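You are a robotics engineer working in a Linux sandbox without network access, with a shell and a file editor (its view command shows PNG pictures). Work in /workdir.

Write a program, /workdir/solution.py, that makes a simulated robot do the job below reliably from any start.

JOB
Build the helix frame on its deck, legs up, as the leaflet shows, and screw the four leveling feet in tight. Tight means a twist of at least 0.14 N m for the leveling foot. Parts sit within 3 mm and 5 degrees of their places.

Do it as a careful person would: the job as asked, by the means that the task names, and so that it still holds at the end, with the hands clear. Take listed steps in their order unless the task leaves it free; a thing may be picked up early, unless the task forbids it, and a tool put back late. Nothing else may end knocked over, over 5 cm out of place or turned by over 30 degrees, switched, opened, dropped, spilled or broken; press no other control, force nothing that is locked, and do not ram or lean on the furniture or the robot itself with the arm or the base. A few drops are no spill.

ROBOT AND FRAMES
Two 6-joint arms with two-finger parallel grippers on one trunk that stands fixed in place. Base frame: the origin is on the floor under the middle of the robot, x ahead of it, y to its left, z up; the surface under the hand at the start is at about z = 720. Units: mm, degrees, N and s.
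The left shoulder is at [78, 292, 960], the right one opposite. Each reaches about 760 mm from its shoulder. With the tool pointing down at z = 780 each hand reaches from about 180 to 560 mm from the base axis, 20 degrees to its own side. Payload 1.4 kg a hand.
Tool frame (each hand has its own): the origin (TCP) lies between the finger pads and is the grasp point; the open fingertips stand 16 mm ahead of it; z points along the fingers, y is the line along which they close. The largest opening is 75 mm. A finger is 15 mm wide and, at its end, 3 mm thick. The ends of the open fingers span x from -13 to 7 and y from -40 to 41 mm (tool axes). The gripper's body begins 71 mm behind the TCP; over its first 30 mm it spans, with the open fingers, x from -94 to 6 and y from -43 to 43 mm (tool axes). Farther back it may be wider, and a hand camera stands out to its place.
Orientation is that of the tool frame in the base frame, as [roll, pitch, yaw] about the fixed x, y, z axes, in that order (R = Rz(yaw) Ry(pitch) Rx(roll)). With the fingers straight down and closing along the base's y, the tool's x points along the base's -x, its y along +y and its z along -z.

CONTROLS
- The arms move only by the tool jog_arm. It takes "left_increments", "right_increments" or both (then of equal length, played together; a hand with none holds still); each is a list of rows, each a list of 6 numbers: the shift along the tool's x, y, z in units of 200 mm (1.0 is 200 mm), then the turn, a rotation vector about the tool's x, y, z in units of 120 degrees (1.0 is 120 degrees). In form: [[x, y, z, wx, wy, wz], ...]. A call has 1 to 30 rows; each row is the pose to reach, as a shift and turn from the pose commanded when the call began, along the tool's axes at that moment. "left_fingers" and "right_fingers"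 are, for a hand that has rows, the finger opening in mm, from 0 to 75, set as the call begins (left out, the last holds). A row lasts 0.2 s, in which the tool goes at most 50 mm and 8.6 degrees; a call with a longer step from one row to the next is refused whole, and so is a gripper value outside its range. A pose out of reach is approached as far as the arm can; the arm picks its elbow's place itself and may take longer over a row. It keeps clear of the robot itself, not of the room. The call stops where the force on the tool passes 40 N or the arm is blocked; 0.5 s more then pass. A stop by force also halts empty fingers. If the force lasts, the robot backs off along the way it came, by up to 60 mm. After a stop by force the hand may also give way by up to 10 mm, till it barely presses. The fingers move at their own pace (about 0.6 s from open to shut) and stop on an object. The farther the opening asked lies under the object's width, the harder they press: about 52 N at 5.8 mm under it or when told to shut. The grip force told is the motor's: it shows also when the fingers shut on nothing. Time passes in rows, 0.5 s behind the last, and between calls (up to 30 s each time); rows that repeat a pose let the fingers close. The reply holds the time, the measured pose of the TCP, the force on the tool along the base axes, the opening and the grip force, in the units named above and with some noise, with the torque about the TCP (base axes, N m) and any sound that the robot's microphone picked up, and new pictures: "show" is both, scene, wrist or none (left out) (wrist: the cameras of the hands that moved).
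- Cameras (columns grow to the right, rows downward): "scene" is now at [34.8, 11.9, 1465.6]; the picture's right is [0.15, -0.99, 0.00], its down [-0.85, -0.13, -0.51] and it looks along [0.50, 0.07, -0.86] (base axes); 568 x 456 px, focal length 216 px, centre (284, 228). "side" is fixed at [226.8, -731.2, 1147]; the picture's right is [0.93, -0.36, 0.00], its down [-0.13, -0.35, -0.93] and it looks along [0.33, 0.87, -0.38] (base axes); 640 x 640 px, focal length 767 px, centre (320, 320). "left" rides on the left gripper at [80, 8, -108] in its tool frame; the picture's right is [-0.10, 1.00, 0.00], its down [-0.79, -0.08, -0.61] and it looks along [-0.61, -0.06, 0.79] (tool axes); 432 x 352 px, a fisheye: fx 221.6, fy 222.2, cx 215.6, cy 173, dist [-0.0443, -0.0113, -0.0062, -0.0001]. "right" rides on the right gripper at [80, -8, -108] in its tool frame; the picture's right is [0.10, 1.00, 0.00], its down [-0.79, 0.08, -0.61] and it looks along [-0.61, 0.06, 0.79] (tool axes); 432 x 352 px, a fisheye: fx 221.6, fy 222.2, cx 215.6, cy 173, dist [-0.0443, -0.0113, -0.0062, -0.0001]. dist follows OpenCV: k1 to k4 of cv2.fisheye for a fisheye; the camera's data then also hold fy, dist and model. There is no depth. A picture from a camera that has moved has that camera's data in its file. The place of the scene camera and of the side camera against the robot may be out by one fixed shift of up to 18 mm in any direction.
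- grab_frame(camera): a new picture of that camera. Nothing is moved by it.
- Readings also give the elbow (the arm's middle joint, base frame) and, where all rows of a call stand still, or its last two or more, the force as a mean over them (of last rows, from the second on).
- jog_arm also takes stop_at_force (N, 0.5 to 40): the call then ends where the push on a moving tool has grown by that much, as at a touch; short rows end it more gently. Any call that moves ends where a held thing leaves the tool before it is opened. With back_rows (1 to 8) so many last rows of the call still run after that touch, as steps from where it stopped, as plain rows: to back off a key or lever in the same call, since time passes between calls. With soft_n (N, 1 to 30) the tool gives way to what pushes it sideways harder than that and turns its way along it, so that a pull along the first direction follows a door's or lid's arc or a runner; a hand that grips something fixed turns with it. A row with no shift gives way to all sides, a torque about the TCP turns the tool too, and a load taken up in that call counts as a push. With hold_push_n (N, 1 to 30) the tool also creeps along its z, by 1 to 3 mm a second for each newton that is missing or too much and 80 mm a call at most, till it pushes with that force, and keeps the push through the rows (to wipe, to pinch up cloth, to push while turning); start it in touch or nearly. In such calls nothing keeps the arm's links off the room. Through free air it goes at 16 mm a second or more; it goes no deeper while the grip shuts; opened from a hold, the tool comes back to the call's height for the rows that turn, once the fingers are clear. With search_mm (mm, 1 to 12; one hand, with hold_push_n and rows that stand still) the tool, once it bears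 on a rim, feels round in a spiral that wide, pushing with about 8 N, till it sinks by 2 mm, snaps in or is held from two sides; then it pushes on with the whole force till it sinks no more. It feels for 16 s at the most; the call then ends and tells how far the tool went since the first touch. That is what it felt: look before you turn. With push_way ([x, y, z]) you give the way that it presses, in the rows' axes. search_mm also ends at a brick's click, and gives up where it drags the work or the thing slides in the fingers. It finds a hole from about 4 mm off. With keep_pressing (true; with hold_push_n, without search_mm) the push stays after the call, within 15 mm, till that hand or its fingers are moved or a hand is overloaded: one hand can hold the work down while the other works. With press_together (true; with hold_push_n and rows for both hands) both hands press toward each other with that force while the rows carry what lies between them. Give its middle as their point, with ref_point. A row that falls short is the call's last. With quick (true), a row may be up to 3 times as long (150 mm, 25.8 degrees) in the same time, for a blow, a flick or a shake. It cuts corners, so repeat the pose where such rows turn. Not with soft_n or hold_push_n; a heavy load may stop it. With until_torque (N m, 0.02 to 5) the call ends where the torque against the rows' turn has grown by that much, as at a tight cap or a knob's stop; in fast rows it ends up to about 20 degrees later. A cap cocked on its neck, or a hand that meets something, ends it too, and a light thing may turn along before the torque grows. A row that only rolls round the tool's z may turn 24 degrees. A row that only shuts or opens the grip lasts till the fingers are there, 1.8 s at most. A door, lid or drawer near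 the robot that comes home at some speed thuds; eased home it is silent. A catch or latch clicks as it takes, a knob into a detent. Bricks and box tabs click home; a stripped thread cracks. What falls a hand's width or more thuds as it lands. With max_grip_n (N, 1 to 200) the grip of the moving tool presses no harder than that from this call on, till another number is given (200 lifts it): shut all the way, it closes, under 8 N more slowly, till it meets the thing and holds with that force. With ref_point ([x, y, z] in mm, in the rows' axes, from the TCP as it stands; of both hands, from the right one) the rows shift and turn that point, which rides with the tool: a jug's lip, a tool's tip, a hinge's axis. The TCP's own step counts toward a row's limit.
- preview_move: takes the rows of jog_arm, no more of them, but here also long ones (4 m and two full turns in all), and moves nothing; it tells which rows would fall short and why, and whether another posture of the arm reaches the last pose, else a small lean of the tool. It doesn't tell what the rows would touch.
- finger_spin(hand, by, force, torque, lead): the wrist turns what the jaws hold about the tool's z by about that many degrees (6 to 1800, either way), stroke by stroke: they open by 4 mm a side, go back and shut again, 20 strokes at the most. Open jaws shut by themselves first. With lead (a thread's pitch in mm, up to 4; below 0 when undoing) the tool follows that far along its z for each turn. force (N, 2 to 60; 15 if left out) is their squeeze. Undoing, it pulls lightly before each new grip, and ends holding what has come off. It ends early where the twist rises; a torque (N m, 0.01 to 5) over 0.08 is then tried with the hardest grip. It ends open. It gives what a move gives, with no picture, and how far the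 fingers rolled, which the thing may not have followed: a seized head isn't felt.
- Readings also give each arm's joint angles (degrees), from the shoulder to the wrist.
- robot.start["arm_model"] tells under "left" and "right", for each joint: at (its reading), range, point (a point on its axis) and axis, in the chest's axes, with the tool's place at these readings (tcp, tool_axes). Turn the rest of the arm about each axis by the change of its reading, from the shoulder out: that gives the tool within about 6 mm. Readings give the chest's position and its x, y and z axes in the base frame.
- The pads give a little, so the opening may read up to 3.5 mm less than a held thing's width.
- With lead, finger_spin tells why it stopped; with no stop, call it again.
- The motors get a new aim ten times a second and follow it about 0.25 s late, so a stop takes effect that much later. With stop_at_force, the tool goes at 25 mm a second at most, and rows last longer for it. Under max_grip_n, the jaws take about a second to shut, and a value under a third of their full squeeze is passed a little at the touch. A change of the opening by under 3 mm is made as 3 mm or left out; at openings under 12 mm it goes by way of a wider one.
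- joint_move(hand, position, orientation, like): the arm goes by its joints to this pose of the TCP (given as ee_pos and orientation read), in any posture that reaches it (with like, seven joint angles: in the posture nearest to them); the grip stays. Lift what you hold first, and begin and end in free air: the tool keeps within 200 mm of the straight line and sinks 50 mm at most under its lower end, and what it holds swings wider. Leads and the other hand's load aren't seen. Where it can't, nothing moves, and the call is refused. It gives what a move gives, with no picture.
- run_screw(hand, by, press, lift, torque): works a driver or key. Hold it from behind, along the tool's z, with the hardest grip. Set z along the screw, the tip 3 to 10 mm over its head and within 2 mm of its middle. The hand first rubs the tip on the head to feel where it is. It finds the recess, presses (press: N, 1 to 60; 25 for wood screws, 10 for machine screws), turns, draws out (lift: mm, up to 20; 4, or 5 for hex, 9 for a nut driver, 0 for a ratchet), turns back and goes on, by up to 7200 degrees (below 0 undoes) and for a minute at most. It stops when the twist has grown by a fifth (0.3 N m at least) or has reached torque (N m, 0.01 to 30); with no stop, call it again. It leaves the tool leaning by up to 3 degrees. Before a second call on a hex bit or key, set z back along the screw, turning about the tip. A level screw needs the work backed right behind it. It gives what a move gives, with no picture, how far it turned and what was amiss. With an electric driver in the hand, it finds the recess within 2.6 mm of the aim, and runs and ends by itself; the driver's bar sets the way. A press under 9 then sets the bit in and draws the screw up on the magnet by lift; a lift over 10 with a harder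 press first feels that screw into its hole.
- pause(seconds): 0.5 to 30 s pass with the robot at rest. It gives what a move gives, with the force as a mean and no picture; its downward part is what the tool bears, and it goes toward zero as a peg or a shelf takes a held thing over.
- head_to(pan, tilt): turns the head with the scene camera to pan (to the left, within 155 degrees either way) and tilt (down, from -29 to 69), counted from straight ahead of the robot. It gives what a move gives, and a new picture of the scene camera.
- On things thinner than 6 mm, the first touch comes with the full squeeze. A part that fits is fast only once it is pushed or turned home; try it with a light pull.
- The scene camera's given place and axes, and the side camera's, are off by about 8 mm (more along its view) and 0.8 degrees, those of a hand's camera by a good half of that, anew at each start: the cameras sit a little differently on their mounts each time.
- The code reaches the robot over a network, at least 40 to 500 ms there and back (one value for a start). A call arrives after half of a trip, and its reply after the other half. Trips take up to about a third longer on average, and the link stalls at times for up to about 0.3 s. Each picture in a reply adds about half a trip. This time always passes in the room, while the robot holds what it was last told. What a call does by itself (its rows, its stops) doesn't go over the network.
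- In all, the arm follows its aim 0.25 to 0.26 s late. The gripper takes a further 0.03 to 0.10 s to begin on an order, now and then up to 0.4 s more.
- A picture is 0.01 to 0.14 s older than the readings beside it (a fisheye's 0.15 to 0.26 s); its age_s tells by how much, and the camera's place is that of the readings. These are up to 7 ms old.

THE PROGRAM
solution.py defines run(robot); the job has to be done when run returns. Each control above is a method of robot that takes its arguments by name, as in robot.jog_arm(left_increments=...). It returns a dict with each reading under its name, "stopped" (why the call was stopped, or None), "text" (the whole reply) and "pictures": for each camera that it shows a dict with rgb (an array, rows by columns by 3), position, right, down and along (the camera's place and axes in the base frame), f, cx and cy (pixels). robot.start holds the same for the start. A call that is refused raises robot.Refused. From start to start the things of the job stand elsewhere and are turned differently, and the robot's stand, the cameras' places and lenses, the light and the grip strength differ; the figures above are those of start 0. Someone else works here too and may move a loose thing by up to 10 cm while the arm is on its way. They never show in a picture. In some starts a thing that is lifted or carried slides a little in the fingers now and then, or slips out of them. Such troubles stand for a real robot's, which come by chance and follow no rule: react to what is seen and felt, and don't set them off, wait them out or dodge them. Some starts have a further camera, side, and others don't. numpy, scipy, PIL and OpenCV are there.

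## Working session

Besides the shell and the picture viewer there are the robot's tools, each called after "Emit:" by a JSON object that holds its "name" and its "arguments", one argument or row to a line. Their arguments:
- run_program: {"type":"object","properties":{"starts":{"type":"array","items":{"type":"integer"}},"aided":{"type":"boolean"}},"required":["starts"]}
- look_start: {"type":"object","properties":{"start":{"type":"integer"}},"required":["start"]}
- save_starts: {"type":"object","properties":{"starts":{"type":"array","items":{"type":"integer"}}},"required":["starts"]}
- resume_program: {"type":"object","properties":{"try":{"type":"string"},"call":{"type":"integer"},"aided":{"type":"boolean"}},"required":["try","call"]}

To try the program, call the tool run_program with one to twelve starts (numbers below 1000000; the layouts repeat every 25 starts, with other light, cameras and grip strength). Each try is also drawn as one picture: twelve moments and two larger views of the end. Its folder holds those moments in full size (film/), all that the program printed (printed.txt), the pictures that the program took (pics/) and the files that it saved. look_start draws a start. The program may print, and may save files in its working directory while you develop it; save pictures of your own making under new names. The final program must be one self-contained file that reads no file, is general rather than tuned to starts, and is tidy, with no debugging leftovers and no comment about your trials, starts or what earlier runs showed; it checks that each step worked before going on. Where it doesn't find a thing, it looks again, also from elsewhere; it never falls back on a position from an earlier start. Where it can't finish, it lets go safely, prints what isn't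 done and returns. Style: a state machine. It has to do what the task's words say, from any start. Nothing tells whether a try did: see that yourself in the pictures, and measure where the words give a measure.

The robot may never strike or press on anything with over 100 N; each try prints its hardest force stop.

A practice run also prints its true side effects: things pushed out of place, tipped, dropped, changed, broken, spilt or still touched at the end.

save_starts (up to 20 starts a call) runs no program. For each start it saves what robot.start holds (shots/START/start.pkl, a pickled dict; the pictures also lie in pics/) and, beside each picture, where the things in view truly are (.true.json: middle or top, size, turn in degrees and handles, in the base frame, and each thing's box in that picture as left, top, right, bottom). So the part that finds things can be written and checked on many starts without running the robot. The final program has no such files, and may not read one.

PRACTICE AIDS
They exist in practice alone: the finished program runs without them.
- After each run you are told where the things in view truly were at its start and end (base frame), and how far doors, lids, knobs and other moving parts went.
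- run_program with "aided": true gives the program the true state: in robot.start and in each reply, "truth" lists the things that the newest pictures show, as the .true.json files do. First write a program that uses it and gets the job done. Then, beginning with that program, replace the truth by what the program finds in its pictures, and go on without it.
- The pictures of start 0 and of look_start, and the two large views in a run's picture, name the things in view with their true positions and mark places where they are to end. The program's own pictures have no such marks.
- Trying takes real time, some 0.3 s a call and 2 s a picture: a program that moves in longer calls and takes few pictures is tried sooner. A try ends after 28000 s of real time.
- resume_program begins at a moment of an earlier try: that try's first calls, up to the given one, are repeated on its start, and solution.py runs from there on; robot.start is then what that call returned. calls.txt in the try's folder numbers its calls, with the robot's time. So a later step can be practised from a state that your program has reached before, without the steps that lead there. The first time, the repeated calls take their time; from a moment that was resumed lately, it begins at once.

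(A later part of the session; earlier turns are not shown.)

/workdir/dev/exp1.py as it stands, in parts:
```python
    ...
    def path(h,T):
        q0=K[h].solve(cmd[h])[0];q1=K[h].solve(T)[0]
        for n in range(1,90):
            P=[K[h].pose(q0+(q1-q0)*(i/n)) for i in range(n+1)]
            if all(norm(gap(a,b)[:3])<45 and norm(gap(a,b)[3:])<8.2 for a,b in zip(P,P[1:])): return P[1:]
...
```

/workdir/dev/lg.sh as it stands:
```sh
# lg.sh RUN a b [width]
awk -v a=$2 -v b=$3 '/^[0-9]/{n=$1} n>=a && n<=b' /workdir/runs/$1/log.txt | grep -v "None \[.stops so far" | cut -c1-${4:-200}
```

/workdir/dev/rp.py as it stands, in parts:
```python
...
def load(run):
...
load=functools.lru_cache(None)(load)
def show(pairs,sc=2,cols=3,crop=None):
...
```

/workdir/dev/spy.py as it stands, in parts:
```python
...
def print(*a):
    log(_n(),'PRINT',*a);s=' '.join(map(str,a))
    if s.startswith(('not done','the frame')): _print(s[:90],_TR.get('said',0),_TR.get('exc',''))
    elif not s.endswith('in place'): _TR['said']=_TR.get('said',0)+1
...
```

```bash
cd /workdir/dev; sh lg.sh 020_start132 46 62 200; echo; sh lg.sh 020_start139 22 34 200; echo; sh lg.sh 020_start146 34 75 200
```

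```text
47 look l   ok 0.98/1039 inn [1.0 -0.6 -0.1 -0.0 -0.4 -0.3] | long joist 1.00/102 d[0.0 -0.1 0.0 -0.0 0.0 -0.1] T est-true [-0.7 0.6 0.5] z751 tilt 0/0
48 look l   ok 0.92/681 inn [-0.8 -0.0 -0.3 0.1 -0.1 0.1] | long joist 0.66/42 d[0.0 0.0 0.0 -0.0 0.0 -0.0] T est-true [-0.7 0.6 0.5] z751 tilt 0/0
52 PRINT the fingers missed the long joist
52 == choose t=156 cpu=17 tries=1.25 
52 == study t=156 cpu=17 tries=1.5 
53 look l  W ok 0.98/1076 inn [-0.4 -0.7 -0.3 -0.1 -0.0 0.1]
54 look l  W ok 0.99/962 inn [-0.4 0.9 0.5 -0.0 0.1 -0.1]
55 look l  W ok 0.96/894 inn [1.5 0.5 -0.6 0.1 -0.3 -0.1]
    fit_wood 1.42 405 [0.8 -0.1 -0.2 0.1 0.0 -0.0] [1.0 -0.0 -0.0 0.0 1.0 0.0 0.0 -0.0 1.0 515.1 228.2 774.8]
55   moved long joist [0.9 -0.3 -0.2 0.1 0.0 -0.1] T est-true [0.5 0.2 0.3] z751 tilt 0/0
55   examine long joist True [514.2 228.2 775.0]
55 == choose t=164 cpu=19 tries=1.5 
55 == take t=164 cpu=19 tries=1.75 long joist left seat 0 stop 0 passed False score 14.2 grasp 164 w9.0 [0.3 0.0 -0.9 30.0 0.0 -10.0] axis [0.0 -0.0 1.0]
56 look l   ok 0.98/711 inn [-0.6 0.3 -0.2 0.1 -0.2 0.1] | long joist 0.98/76 d[-0.7 0.3 -0.0 -0.0 0.0 0.0] T est-true [-0.2 0.4 0.3] z751 tilt 0/0
57 look l   ok 0.88/540 inn [0.6 -0.4 -0.2 0.0 0.0 -0.1] | long joist 0.58/44 d[0.1 0.0 0.0 -0.0 -0.0 0.0] T est-true [-0.1 0.5 0.3] z751 tilt 0/0
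58   clasp True 8.3 err [-0.9 -0.1 0.3 0.2 0.3 -0.2]
59 == choose t=179 cpu=19 tries=1.75 
59 == carry_on t=179 cpu=19 tries=2.0 long joist left seat 0 stop 0 passed False score 21.0
59 == bring t=179 cpu=19 tries=2.0 
61 look r  W ok 0.92/415 inn [1.0 -0.8 0.7 0.0 -0.0 -0.3]
62 look l +  ok 0.94/296 inn [-1.5 0.8 -0.8 0.2 0.4 0.0] | long joist 0.85/92 d[0.2 -0.1 0.3 0.1 0.3 0.1] T est-true [0.5 0.4 0.3] z808 tilt 1/2 vs [97]
62 == seat t=186 cpu=20 tries=2.0 

22 look l   ok 0.77/665 inn [1.2 1.4 -0.2 -0.1 0.0 0.3] | long joist 0.67/51 d[0.0 0.0 -0.0 0.0 0.0 -0.0] T est-true [80.7 -3.7 0.5] z751 tilt 0/0
23   clasp True 8.2 err [0.3 1.1 0.7 0.0 0.1 0.1]
24 == choose t=79 cpu=13 tries=0.25 
24 == carry_on t=79 cpu=13 tries=0.5 long joist left seat 0 stop 0 passed False score 21.0
24 == bring t=79 cpu=13 tries=0.5 
27 look r  W UNSOUND 0.48/245 inn [0.0 0.0 0.0 0.0 0.0 0.0]
27 look l   UNSOUND 0.22/60 inn [0.0 0.0 0.0 0.0 0.0 0.0] | long joist 0.99/34 d[0.0 0.0 0.0 0.0 0.0 0.0] T est-true [77.4 -10.0 -0.4] z817 tilt 1/1 vs [7]
27 PRINT the deck is not where it was
27 == survey t=88 cpu=15 tries=1.5 
  locate deck 1.00
  locate joist rack 0.88
  locate leg rack 0.74
30 look s   ok 0.91/745 inn [-0.0 -0.5 0.5 0.0 0.0 0.0]
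31 look l  W ok 0.99/739 inn [0.8 1.1 0.6 -0.2 0.1 0.2]
32 look l  W ok 0.99/1132 inn [-1.1 -0.8 0.7 -0.4 0.2 -0.2]
34 look r  W ok 0.90/851 inn [0.1 0.5 0.3 0.0 0.3 -0.0]
34 == choose t=111 cpu=21 tries=1.5 
34 == carry_on t=111 cpu=21 tries=1.75 long joist left seat 0 stop 3 passed False score -7.5
34 == bring t=111 cpu=21 tries=1.75 

34 look l   ok 0.98/1179 inn [0.1 -0.5 -0.8 -0.3 0.0 0.0] | long joist 0.98/100 d[-0.2 -0.1 0.0 -0.0 0.0 -0.0] T est-true [-0.5 0.5 0.5] z751 tilt 0/0
35 look l   ok 0.95/887 inn [0.9 0.9 -0.1 -0.1 -0.0 0.1] | long joist 0.77/69 d[-0.0 -0.0 -0.0 0.0 -0.0 0.0] T est-true [-0.4 0.5 0.5] z751 tilt 0/0
36   clasp True 8.4 err [1.2 1.0 0.3 0.2 -0.2 0.1]
37 == choose t=107 cpu=16 tries=0.25 
37 == carry_on t=107 cpu=16 tries=0.5 long joist left seat 1 stop 1 passed False score 21.0
37 == bring t=107 cpu=16 tries=0.5 
38   ! jog_arm stopped in row 4 (left hand): the held thing left the tool; the commanded pose is now the measured one ['stopped in row 4 (left hand): the held thing left the tool; the commanded pose i
38 PRINT the long joist has slipped out of the fingers
38 == recover t=108 cpu=16 tries=1.5 
39 == survey t=111 cpu=16 tries=1.5 
  locate deck 0.92
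  locate joist rack 0.92
  locate leg rack 0.75
42 look s   ok 0.88/1079 inn [0.0 0.0 0.1 -0.0 -0.0 -0.0]
43 look l  W ok 0.89/795 inn [-0.4 -0.2 -0.2 0.2 -0.1 0.2]
44 look l  W ok 0.92/1043 inn [0.3 -0.7 0.1 -0.0 -0.1 -0.1]
48 look r  W ok 0.90/959 inn [-0.4 0.0 0.4 -0.1 0.1 -0.2]
48 == choose t=129 cpu=22 tries=1.5 
48 == search t=129 cpu=22 tries=1.75 
49 look r  W ok 0.84/515 inn [-0.1 0.5 0.9 -0.3 -0.4 0.0]
50 look r  W ok 0.86/611 inn [0.1 1.6 -0.6 -0.5 -0.3 0.3]
52 look l  W ok 0.94/639 inn [0.9 -0.0 1.4 -0.2 -0.3 0.1]
53 look l  W ok 0.90/959 inn [0.6 -0.5 0.3 -0.2 -0.2 -0.3]
55 look r  W ok 0.80/374 inn [2.0 0.2 1.8 -0.1 -0.6 0.1]
    fit_wood 0.68 612 [13.1 -2.7 -8.3 -16.8 0.3 2.8] [-1.0 0.1 0.0 0.0 0.1 1.0 0.1 1.0 -0.1 384.4 93.7 730.3]
    fit_wood 0.87 799 [15.5 -3.4 3.4 -17.1 0.3 2.8] [-1.0 0.1 0.0 -0.0 -0.1 -1.0 -0.1 -1.0 0.1 382.4 53.9 734.6]
    fit_wood 0.58 506 [-3.0 1.0 -8.7 -17.1 0.1 -0.3] [-1.0 0.1 0.0 0.0 0.1 1.0 0.1 1.0 -0.1 364.5 95.0 731.0]
    fit_wood 0.87 799 [17.0 -0.9 2.4 -17.4 0.2 -0.3] [-1.0 0.1 0.0 -0.0 -0.1 -1.0 -0.1 -1.0 0.1 382.4 53.9 734.6]
57 look l  W ok 0.91/824 inn [-0.7 0.6 0.5 0.2 0.1 0.2]
58 look l  W ok 0.85/689 inn [0.3 0.3 -0.2 0.1 -0.1 -0.2]
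59 look l  W ok 0.92/815 inn [-0.0 0.8 -0.9 0.1 -0.1 0.1]
    fit_wood 0.89 1223 [-0.1 -0.1 -0.0 -0.2 0.0 0.0] [-1.0 0.1 0.0 -0.0 -0.1 -1.0 -0.1 -1.0 0.1 382.3 53.8 734.6]
    fit_wood 0.69 917 [-0.3 -0.1 0.0 0.0 -0.0 0.0] [-1.0 0.1 0.0 0.0 0.1 1.0 0.1 1.0 -0.1 384.5 93.5 730.2]
    fit_wood 0.59 782 [5.6 -2.4 -7.6 -17.2 1.4 0.7] [-1.0 0.1 0.0 0.0 0.1 1.0 0.1 1.0 -0.1 372.9 94.3 730.6]
    fit_wood 0.89 1223 [17.7 -3.7 3.9 -17.5 1.5 0.7] [-1.0 0.1 0.0 -0.0 -0.1 -1.0 -0.1 -1.0 0.1 382.3 53.8 734.6]
    fit_wood 0.59 769 [0.1 -0.2 -7.8 -19.4 -0.6 -0.1] [-1.0 0.1 0.0 0.0 0.1 1.0 0.1 1.0 -0.1 364.5 94.9 730.9]
    fit_wood 0.70 949 [10.8 -1.7 5.2 -19.6 -0.5 -0.1] [-1.0 0.1 0.0 -0.0 -0.1 -1.0 -0.1 -1.0 0.1 372.8 54.4 734.9]
59   moved long joist [-15.6 27.6 -119.6 -6.9 -118.0 135.0] T est-true [-0.4 0.2 -0.1] z732 tilt 83/83
59   examine long joist True [382.4 53.9 734.6]
59 == choose t=168 cpu=37 tries=1.75 
59 == take t=168 cpu=37 tries=2.0 long joist left seat 1 stop 1 passed True score -4.4 grasp 395 w40.0 [-0.0 1.0 -0.0 90.0 -14.5 -20.0] axis [-0.1 -1.0 0.1]
60 look l   ok 0.98/1098 inn [-0.1 -0.5 -0.3 0.2 -0.0 -0.0] | long joist 0.95/109 d[0.2 0.1 0.1 -0.0 -0.0 -0.0] T est-true [-0.6 0.1 -0.1] z732 tilt 83/83
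61 look l   ok 0.92/687 inn [0.3 0.3 -0.2 0.1 0.0 0.0] | long joist 0.90/75 d[-0.0 0.1 0.0 0.0 -0.0 0.0] T est-true [-0.6 0.0 -0.2] z732 tilt 83/83
62   clasp True 38.9 err [0.5 0.4 0.6 -0.1 0.2 0.1]
63 == choose t=190 cpu=38 tries=2.0 
63 == carry_on t=190 cpu=38 tries=2.25 long joist left seat 1 stop 1 passed True score 4.3
63 == hand_over t=190 cpu=38 tries=2.25 
63   meeting ('[0.1 -0.6 -0.8 287.3 14.7 849.2]', np.int64(132), np.float64(9.0), '[0.2 0.8 -0.6]')
67 look r +  ok 0.99/558 inn [0.8 -1.9 -0.0 -0.1 -0.6 0.2] | long joist 0.89/114 d[-0.1 -0.1 -0.0 0.0 0.0 -0.1] T est-true [0.2 0.4 0.7] z850 tilt 55/55
69 look r +  ok 0.98/512 inn [-0.4 -0.3 -0.6 -0.0 -0.1 0.4] | long joist 0.87/87 d[-0.0 -0.0 0.0 0.0 -0.0 -0.0] T est-true [0.4 0.3 -0.3] z851 tilt 55/55
71   clasp True 8.4 err [-0.2 0.6 -0.7 -0.1 0.1 -0.1]
74 == choose t=218 cpu=40 tries=2.25 
74 == carry_on t=218 cpu=40 tries=2.5 long joist right seat 1 stop 1 passed False score 21.0
74 == bring t=218 cpu=40 tries=2.5 
```

```bash
cd /workdir/dev; sh lg.sh 020_start139 0 22 200; python3 - <<'EOF'
from rp import *
R,O=load('020_start139')
for n in range(12,21):
    r=R[n][2];print(n,R[n][0],r['right_ee_pos'],r['right_opening'],r['right_contact_force'],r['left_ee_pos'],r['left_opening'],[ (t['centre'],t['yaw']) for t in r.get('truth') or [] if t['name']=='frame deck'])
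EOF
python3 - <<'EOF'
import sys;sys.path.insert(0,'/workdir/dev')
from rp import *
R,O=load('020_start139');ns=sorted({o['n'] for o in O if 12<o['n']<28});print(ns)
show([('020_start139',ns)],sc=1.4,cols=3)
EOF
```

```text
2 == survey t=2 cpu=1 tries=0 
  locate deck 1.00
  locate joist rack 0.98
  locate leg rack 0.66
3 look s   ok 0.90/803 inn [0.8 0.8 13.9 0.1 0.0 -0.1]
4 look l  W ok 0.97/1101 inn [9.8 2.2 4.2 1.5 2.0 3.7]
5 look l  W ok 0.97/1379 inn [-2.8 -2.0 0.6 -0.0 0.3 -0.1]
7 look r  W ok 0.92/749 inn [7.5 7.9 4.6 -2.1 2.0 2.5]
7 == take_stock t=17 cpu=7 tries=0 
8 look r  W ok 0.90/954 inn [1.2 0.5 -0.1 -0.1 0.0 0.2]
9 look r  W ok 0.88/825 inn [0.2 0.1 -0.2 -0.3 -0.1 0.1]
10 look r  W ok 0.93/1006 inn [-2.0 1.6 -0.1 -0.3 -0.1 -0.2]
11 look r  W ok 0.87/673 inn [0.7 -0.4 0.2 0.2 0.0 -0.1]
12 look r  W ok 0.93/915 inn [0.4 -0.1 -0.8 -0.1 -0.1 0.2]
    find_feet 5 [426.0 -244.6 732.9] 190 1.14[494.0 -293.3 744.8] 1.04[360.1 -316.1 741.4] 1.04[371.3 -221.2 744.8] 0.94[444.4 -204.4 744.8] 0.46[401.9 -104.1 755.7] 0.31[343.2 -121.5 735.4] 0.30[464.
12   moved foot [68.4 -47.4 9.8 -0.6 -0.0 -0.0] T est-true [-2.1 0.8 -0.2] z739 tilt 0/1
12   moved foot [-65.6 -70.2 6.4 91.9 28.7 0.0] T est-true [-2.1 3.0 1.1] z741 tilt 94/96
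12   moved foot [-54.4 24.7 9.8 0.4 1.0 0.0] T est-true [-1.3 2.1 -0.2] z739 tilt 0/1
12   moved foot [18.7 41.5 9.8 -1.0 0.7 0.0] T est-true [-2.0 1.1 -0.2] z739 tilt 0/1
12 == draw_deck t=35 cpu=12 tries=0 
  pull 262.0 [494.4 12.8] 88.5 [-127.4 0.0 0.0]
14 look l  W ok 0.86/514 inn [0.9 2.2 -3.1 0.6 -0.5 0.1]
20 look l  W ok 0.88/515 inn [-1.2 14.2 -3.2 0.1 -0.2 0.6]
20 == draw_deck t=64 cpu=13 tries=0 
  pull 262.0 [375.7 12.5] 89.2 [0.0 0.0 0.0]
20 == choose t=64 cpu=13 tries=0 
20 == take t=64 cpu=13 tries=0.25 long joist left seat 0 stop 0 passed False score 14.7 grasp 140 w9.0 [0.3 0.0 -0.9 -20.0 0.0 -10.0] axis [0.0 0.0 1.0]
21 look l   ok 0.76/834 inn [1.2 2.7 -1.5 -0.0 0.1 0.3] | long joist 0.95/119 d[-0.0 0.3 0.0 -0.0 0.0 0.1] T est-true [81.3 -3.8 0.5] z751 tilt 0/0
22 look l   ok 0.77/665 inn [1.2 1.4 -0.2 -0.1 0.0 0.3] | long joist 0.67/51 d[0.0 0.0 -0.0 0.0 0.0 -0.0] T est-true [80.7 -3.7 0.5] z751 tilt 0/0
12 jog_arm [495.5, -367.5, 908.4] 74.9 [-1.7, 1.0, 0.1] [276.4, 307.4, 985.8] 74.9 [([499.0, 12.0, 740.0], -92.0)]
13 jog_arm [280.4, -390.8, 977.8] 74.9 [1.7, -0.7, 0.1] [276.4, 307.5, 985.7] 74.9 [([499.0, 12.0, 740.0], -92.0)]
14 jog_arm [280.2, -390.9, 977.7] 74.9 [1.7, -0.1, -0.2] [425.8, -116.5, 816.3] 27.7 [([499.0, 12.0, 740.0], -92.0)]
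15 jog_arm [279.9, -390.9, 977.7] 74.9 [1.5, 0.9, -0.4] [426.5, -120.5, 765.4] 27.7 [([499.0, 12.0, 740.0], -92.0)]
16 jog_arm [279.6, -391.1, 977.6] 74.9 [1.9, -0.1, 0.0] [425.4, -121.3, 765.0] 9.0 [([499.0, 12.0, 740.0], -92.0)]
17 jog_arm [279.3, -391.2, 977.5] 74.9 [1.7, -0.1, 0.4] [299.1, -123.6, 766.3] 9.0 [([375.0, 13.0, 741.0], -91.0)]
18 jog_arm [279.3, -391.1, 977.5] 74.9 [1.4, -0.6, -1.1] [299.7, -123.1, 765.9] 9.0 [([375.0, 13.0, 740.0], -91.0)]
19 jog_arm [279.2, -391.2, 977.5] 74.9 [2.9, -0.1, 1.0] [299.7, -123.2, 766.0] 28.1 [([375.0, 13.0, 740.0], -91.0)]
20 jog_arm [279.1, -391.2, 977.5] 74.9 [1.3, 0.3, 0.7] [298.4, -120.8, 832.0] 28.1 [([430.0, 9.0, 741.0], -92.0)]
[14, 20, 21, 22, 26, 27]
```

View /tmp/a.png

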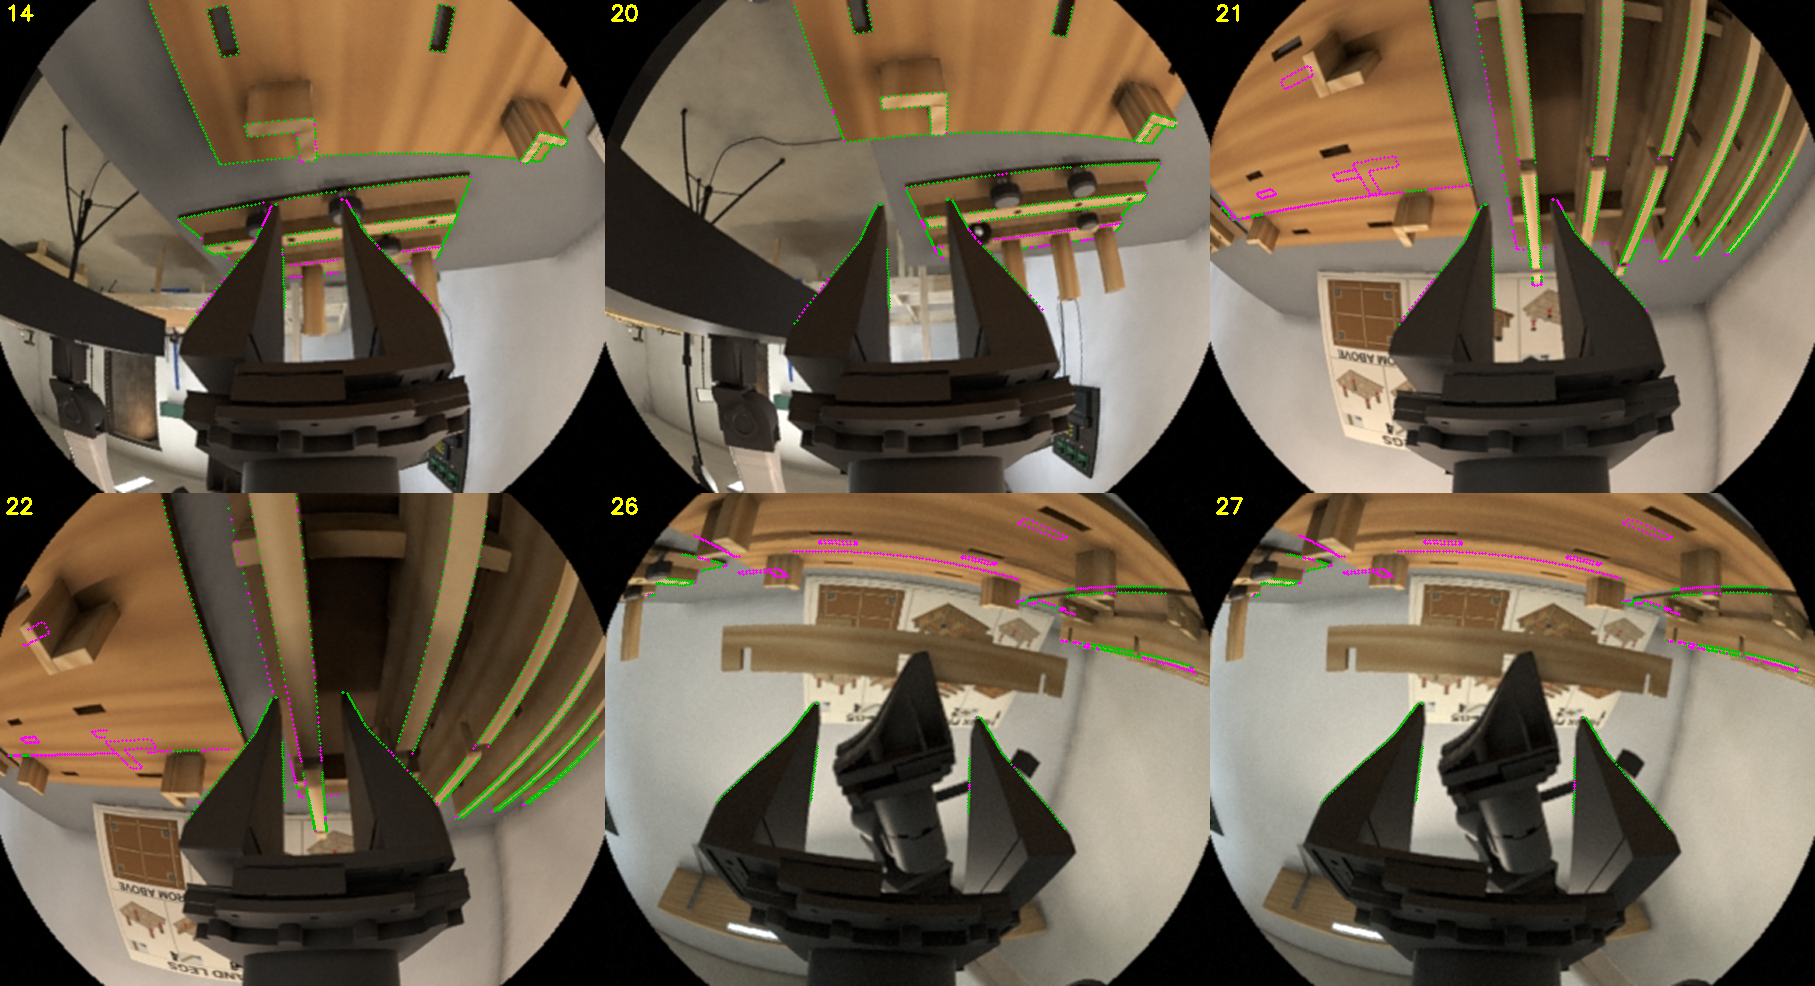

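```bash
cd /workdir/dev; sh lg.sh 020_start132 43 46 200 | grep take; python3 - <<'EOF'
from rp import *
R,O=load('020_start132')
for n in list(range(46,53))+[56,57,58]:
    r=R[n][2];print(n,R[n][0],len(R[n][1].get('left_increments',[])),r['left_ee_pos'],r['left_opening'],r['left_contact_force'],r['left_joint angles'],r['stopped'])
EOF
```

```text
45 == take t=130 cpu=17 tries=0.25 long joist left seat 0 stop 0 passed False score 16.1 grasp 126 w9.0 [0.0 0.0 -1.0 -30.0 0.0 -10.0] axis [0.0 0.0 1.0]
46 jog_arm 0 [465.7, -20.5, 823.5] 24.2 [-0.1, 0.0, -0.8] [33.5, 53.7, 0.0, 62.9, 47.5, 64.3, -47.0] None
47 jog_arm 14 [494.3, 225.3, 839.5] 28.3 [-0.6, 0.2, 0.7] [8.1, 57.0, 0.0, 52.7, 72.4, 88.5, 11.1] None
48 jog_arm 28 [493.5, 230.2, 766.0] 28.3 [-1.9, 0.5, -1.1] [7.8, 62.4, 0.0, 59.4, 60.9, 89.5, 11.7] None
49 jog_arm 14 [493.7, 228.4, 769.1] 28.3 [-0.1, -0.5, -0.1] [7.9, 62.2, 0.0, 59.1, 61.4, 89.1, 11.3] None
50 jog_arm 14 [489.8, 229.5, 762.1] 28.3 [-1.2, 1.2, -0.5] [8.0, 63.2, 0.0, 59.0, 61.7, 89.5, 11.7] None
51 jog_arm 3 [489.8, 229.5, 762.1] 28.3 [-2.3, -0.3, -0.4] [8.0, 63.3, 0.0, 59.0, 61.7, 89.5, 11.7] None
52 jog_arm 12 [489.1, 230.3, 825.7] 28.3 [-5.2, 0.4, -1.0] [7.8, 58.5, 0.0, 53.4, 72.2, 89.3, 11.4] None
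56 jog_arm 9 [555.4, 229.6, 834.8] 28.2 [-3.2, 0.1, -0.2] [7.6, 49.4, 0.0, 67.0, 45.4, 91.2, 10.6] None
57 jog_arm 28 [552.6, 228.6, 761.6] 28.2 [1.9, -1.0, 0.0] [7.9, 56.3, 0.0, 71.3, 35.8, 91.9, 10.8] None
58 jog_arm 3 [552.5, 228.3, 761.6] 8.3 [0.1, -0.3, 0.7] [8.0, 56.3, 0.0, 71.3, 35.8, 92.0, 10.8] None
```

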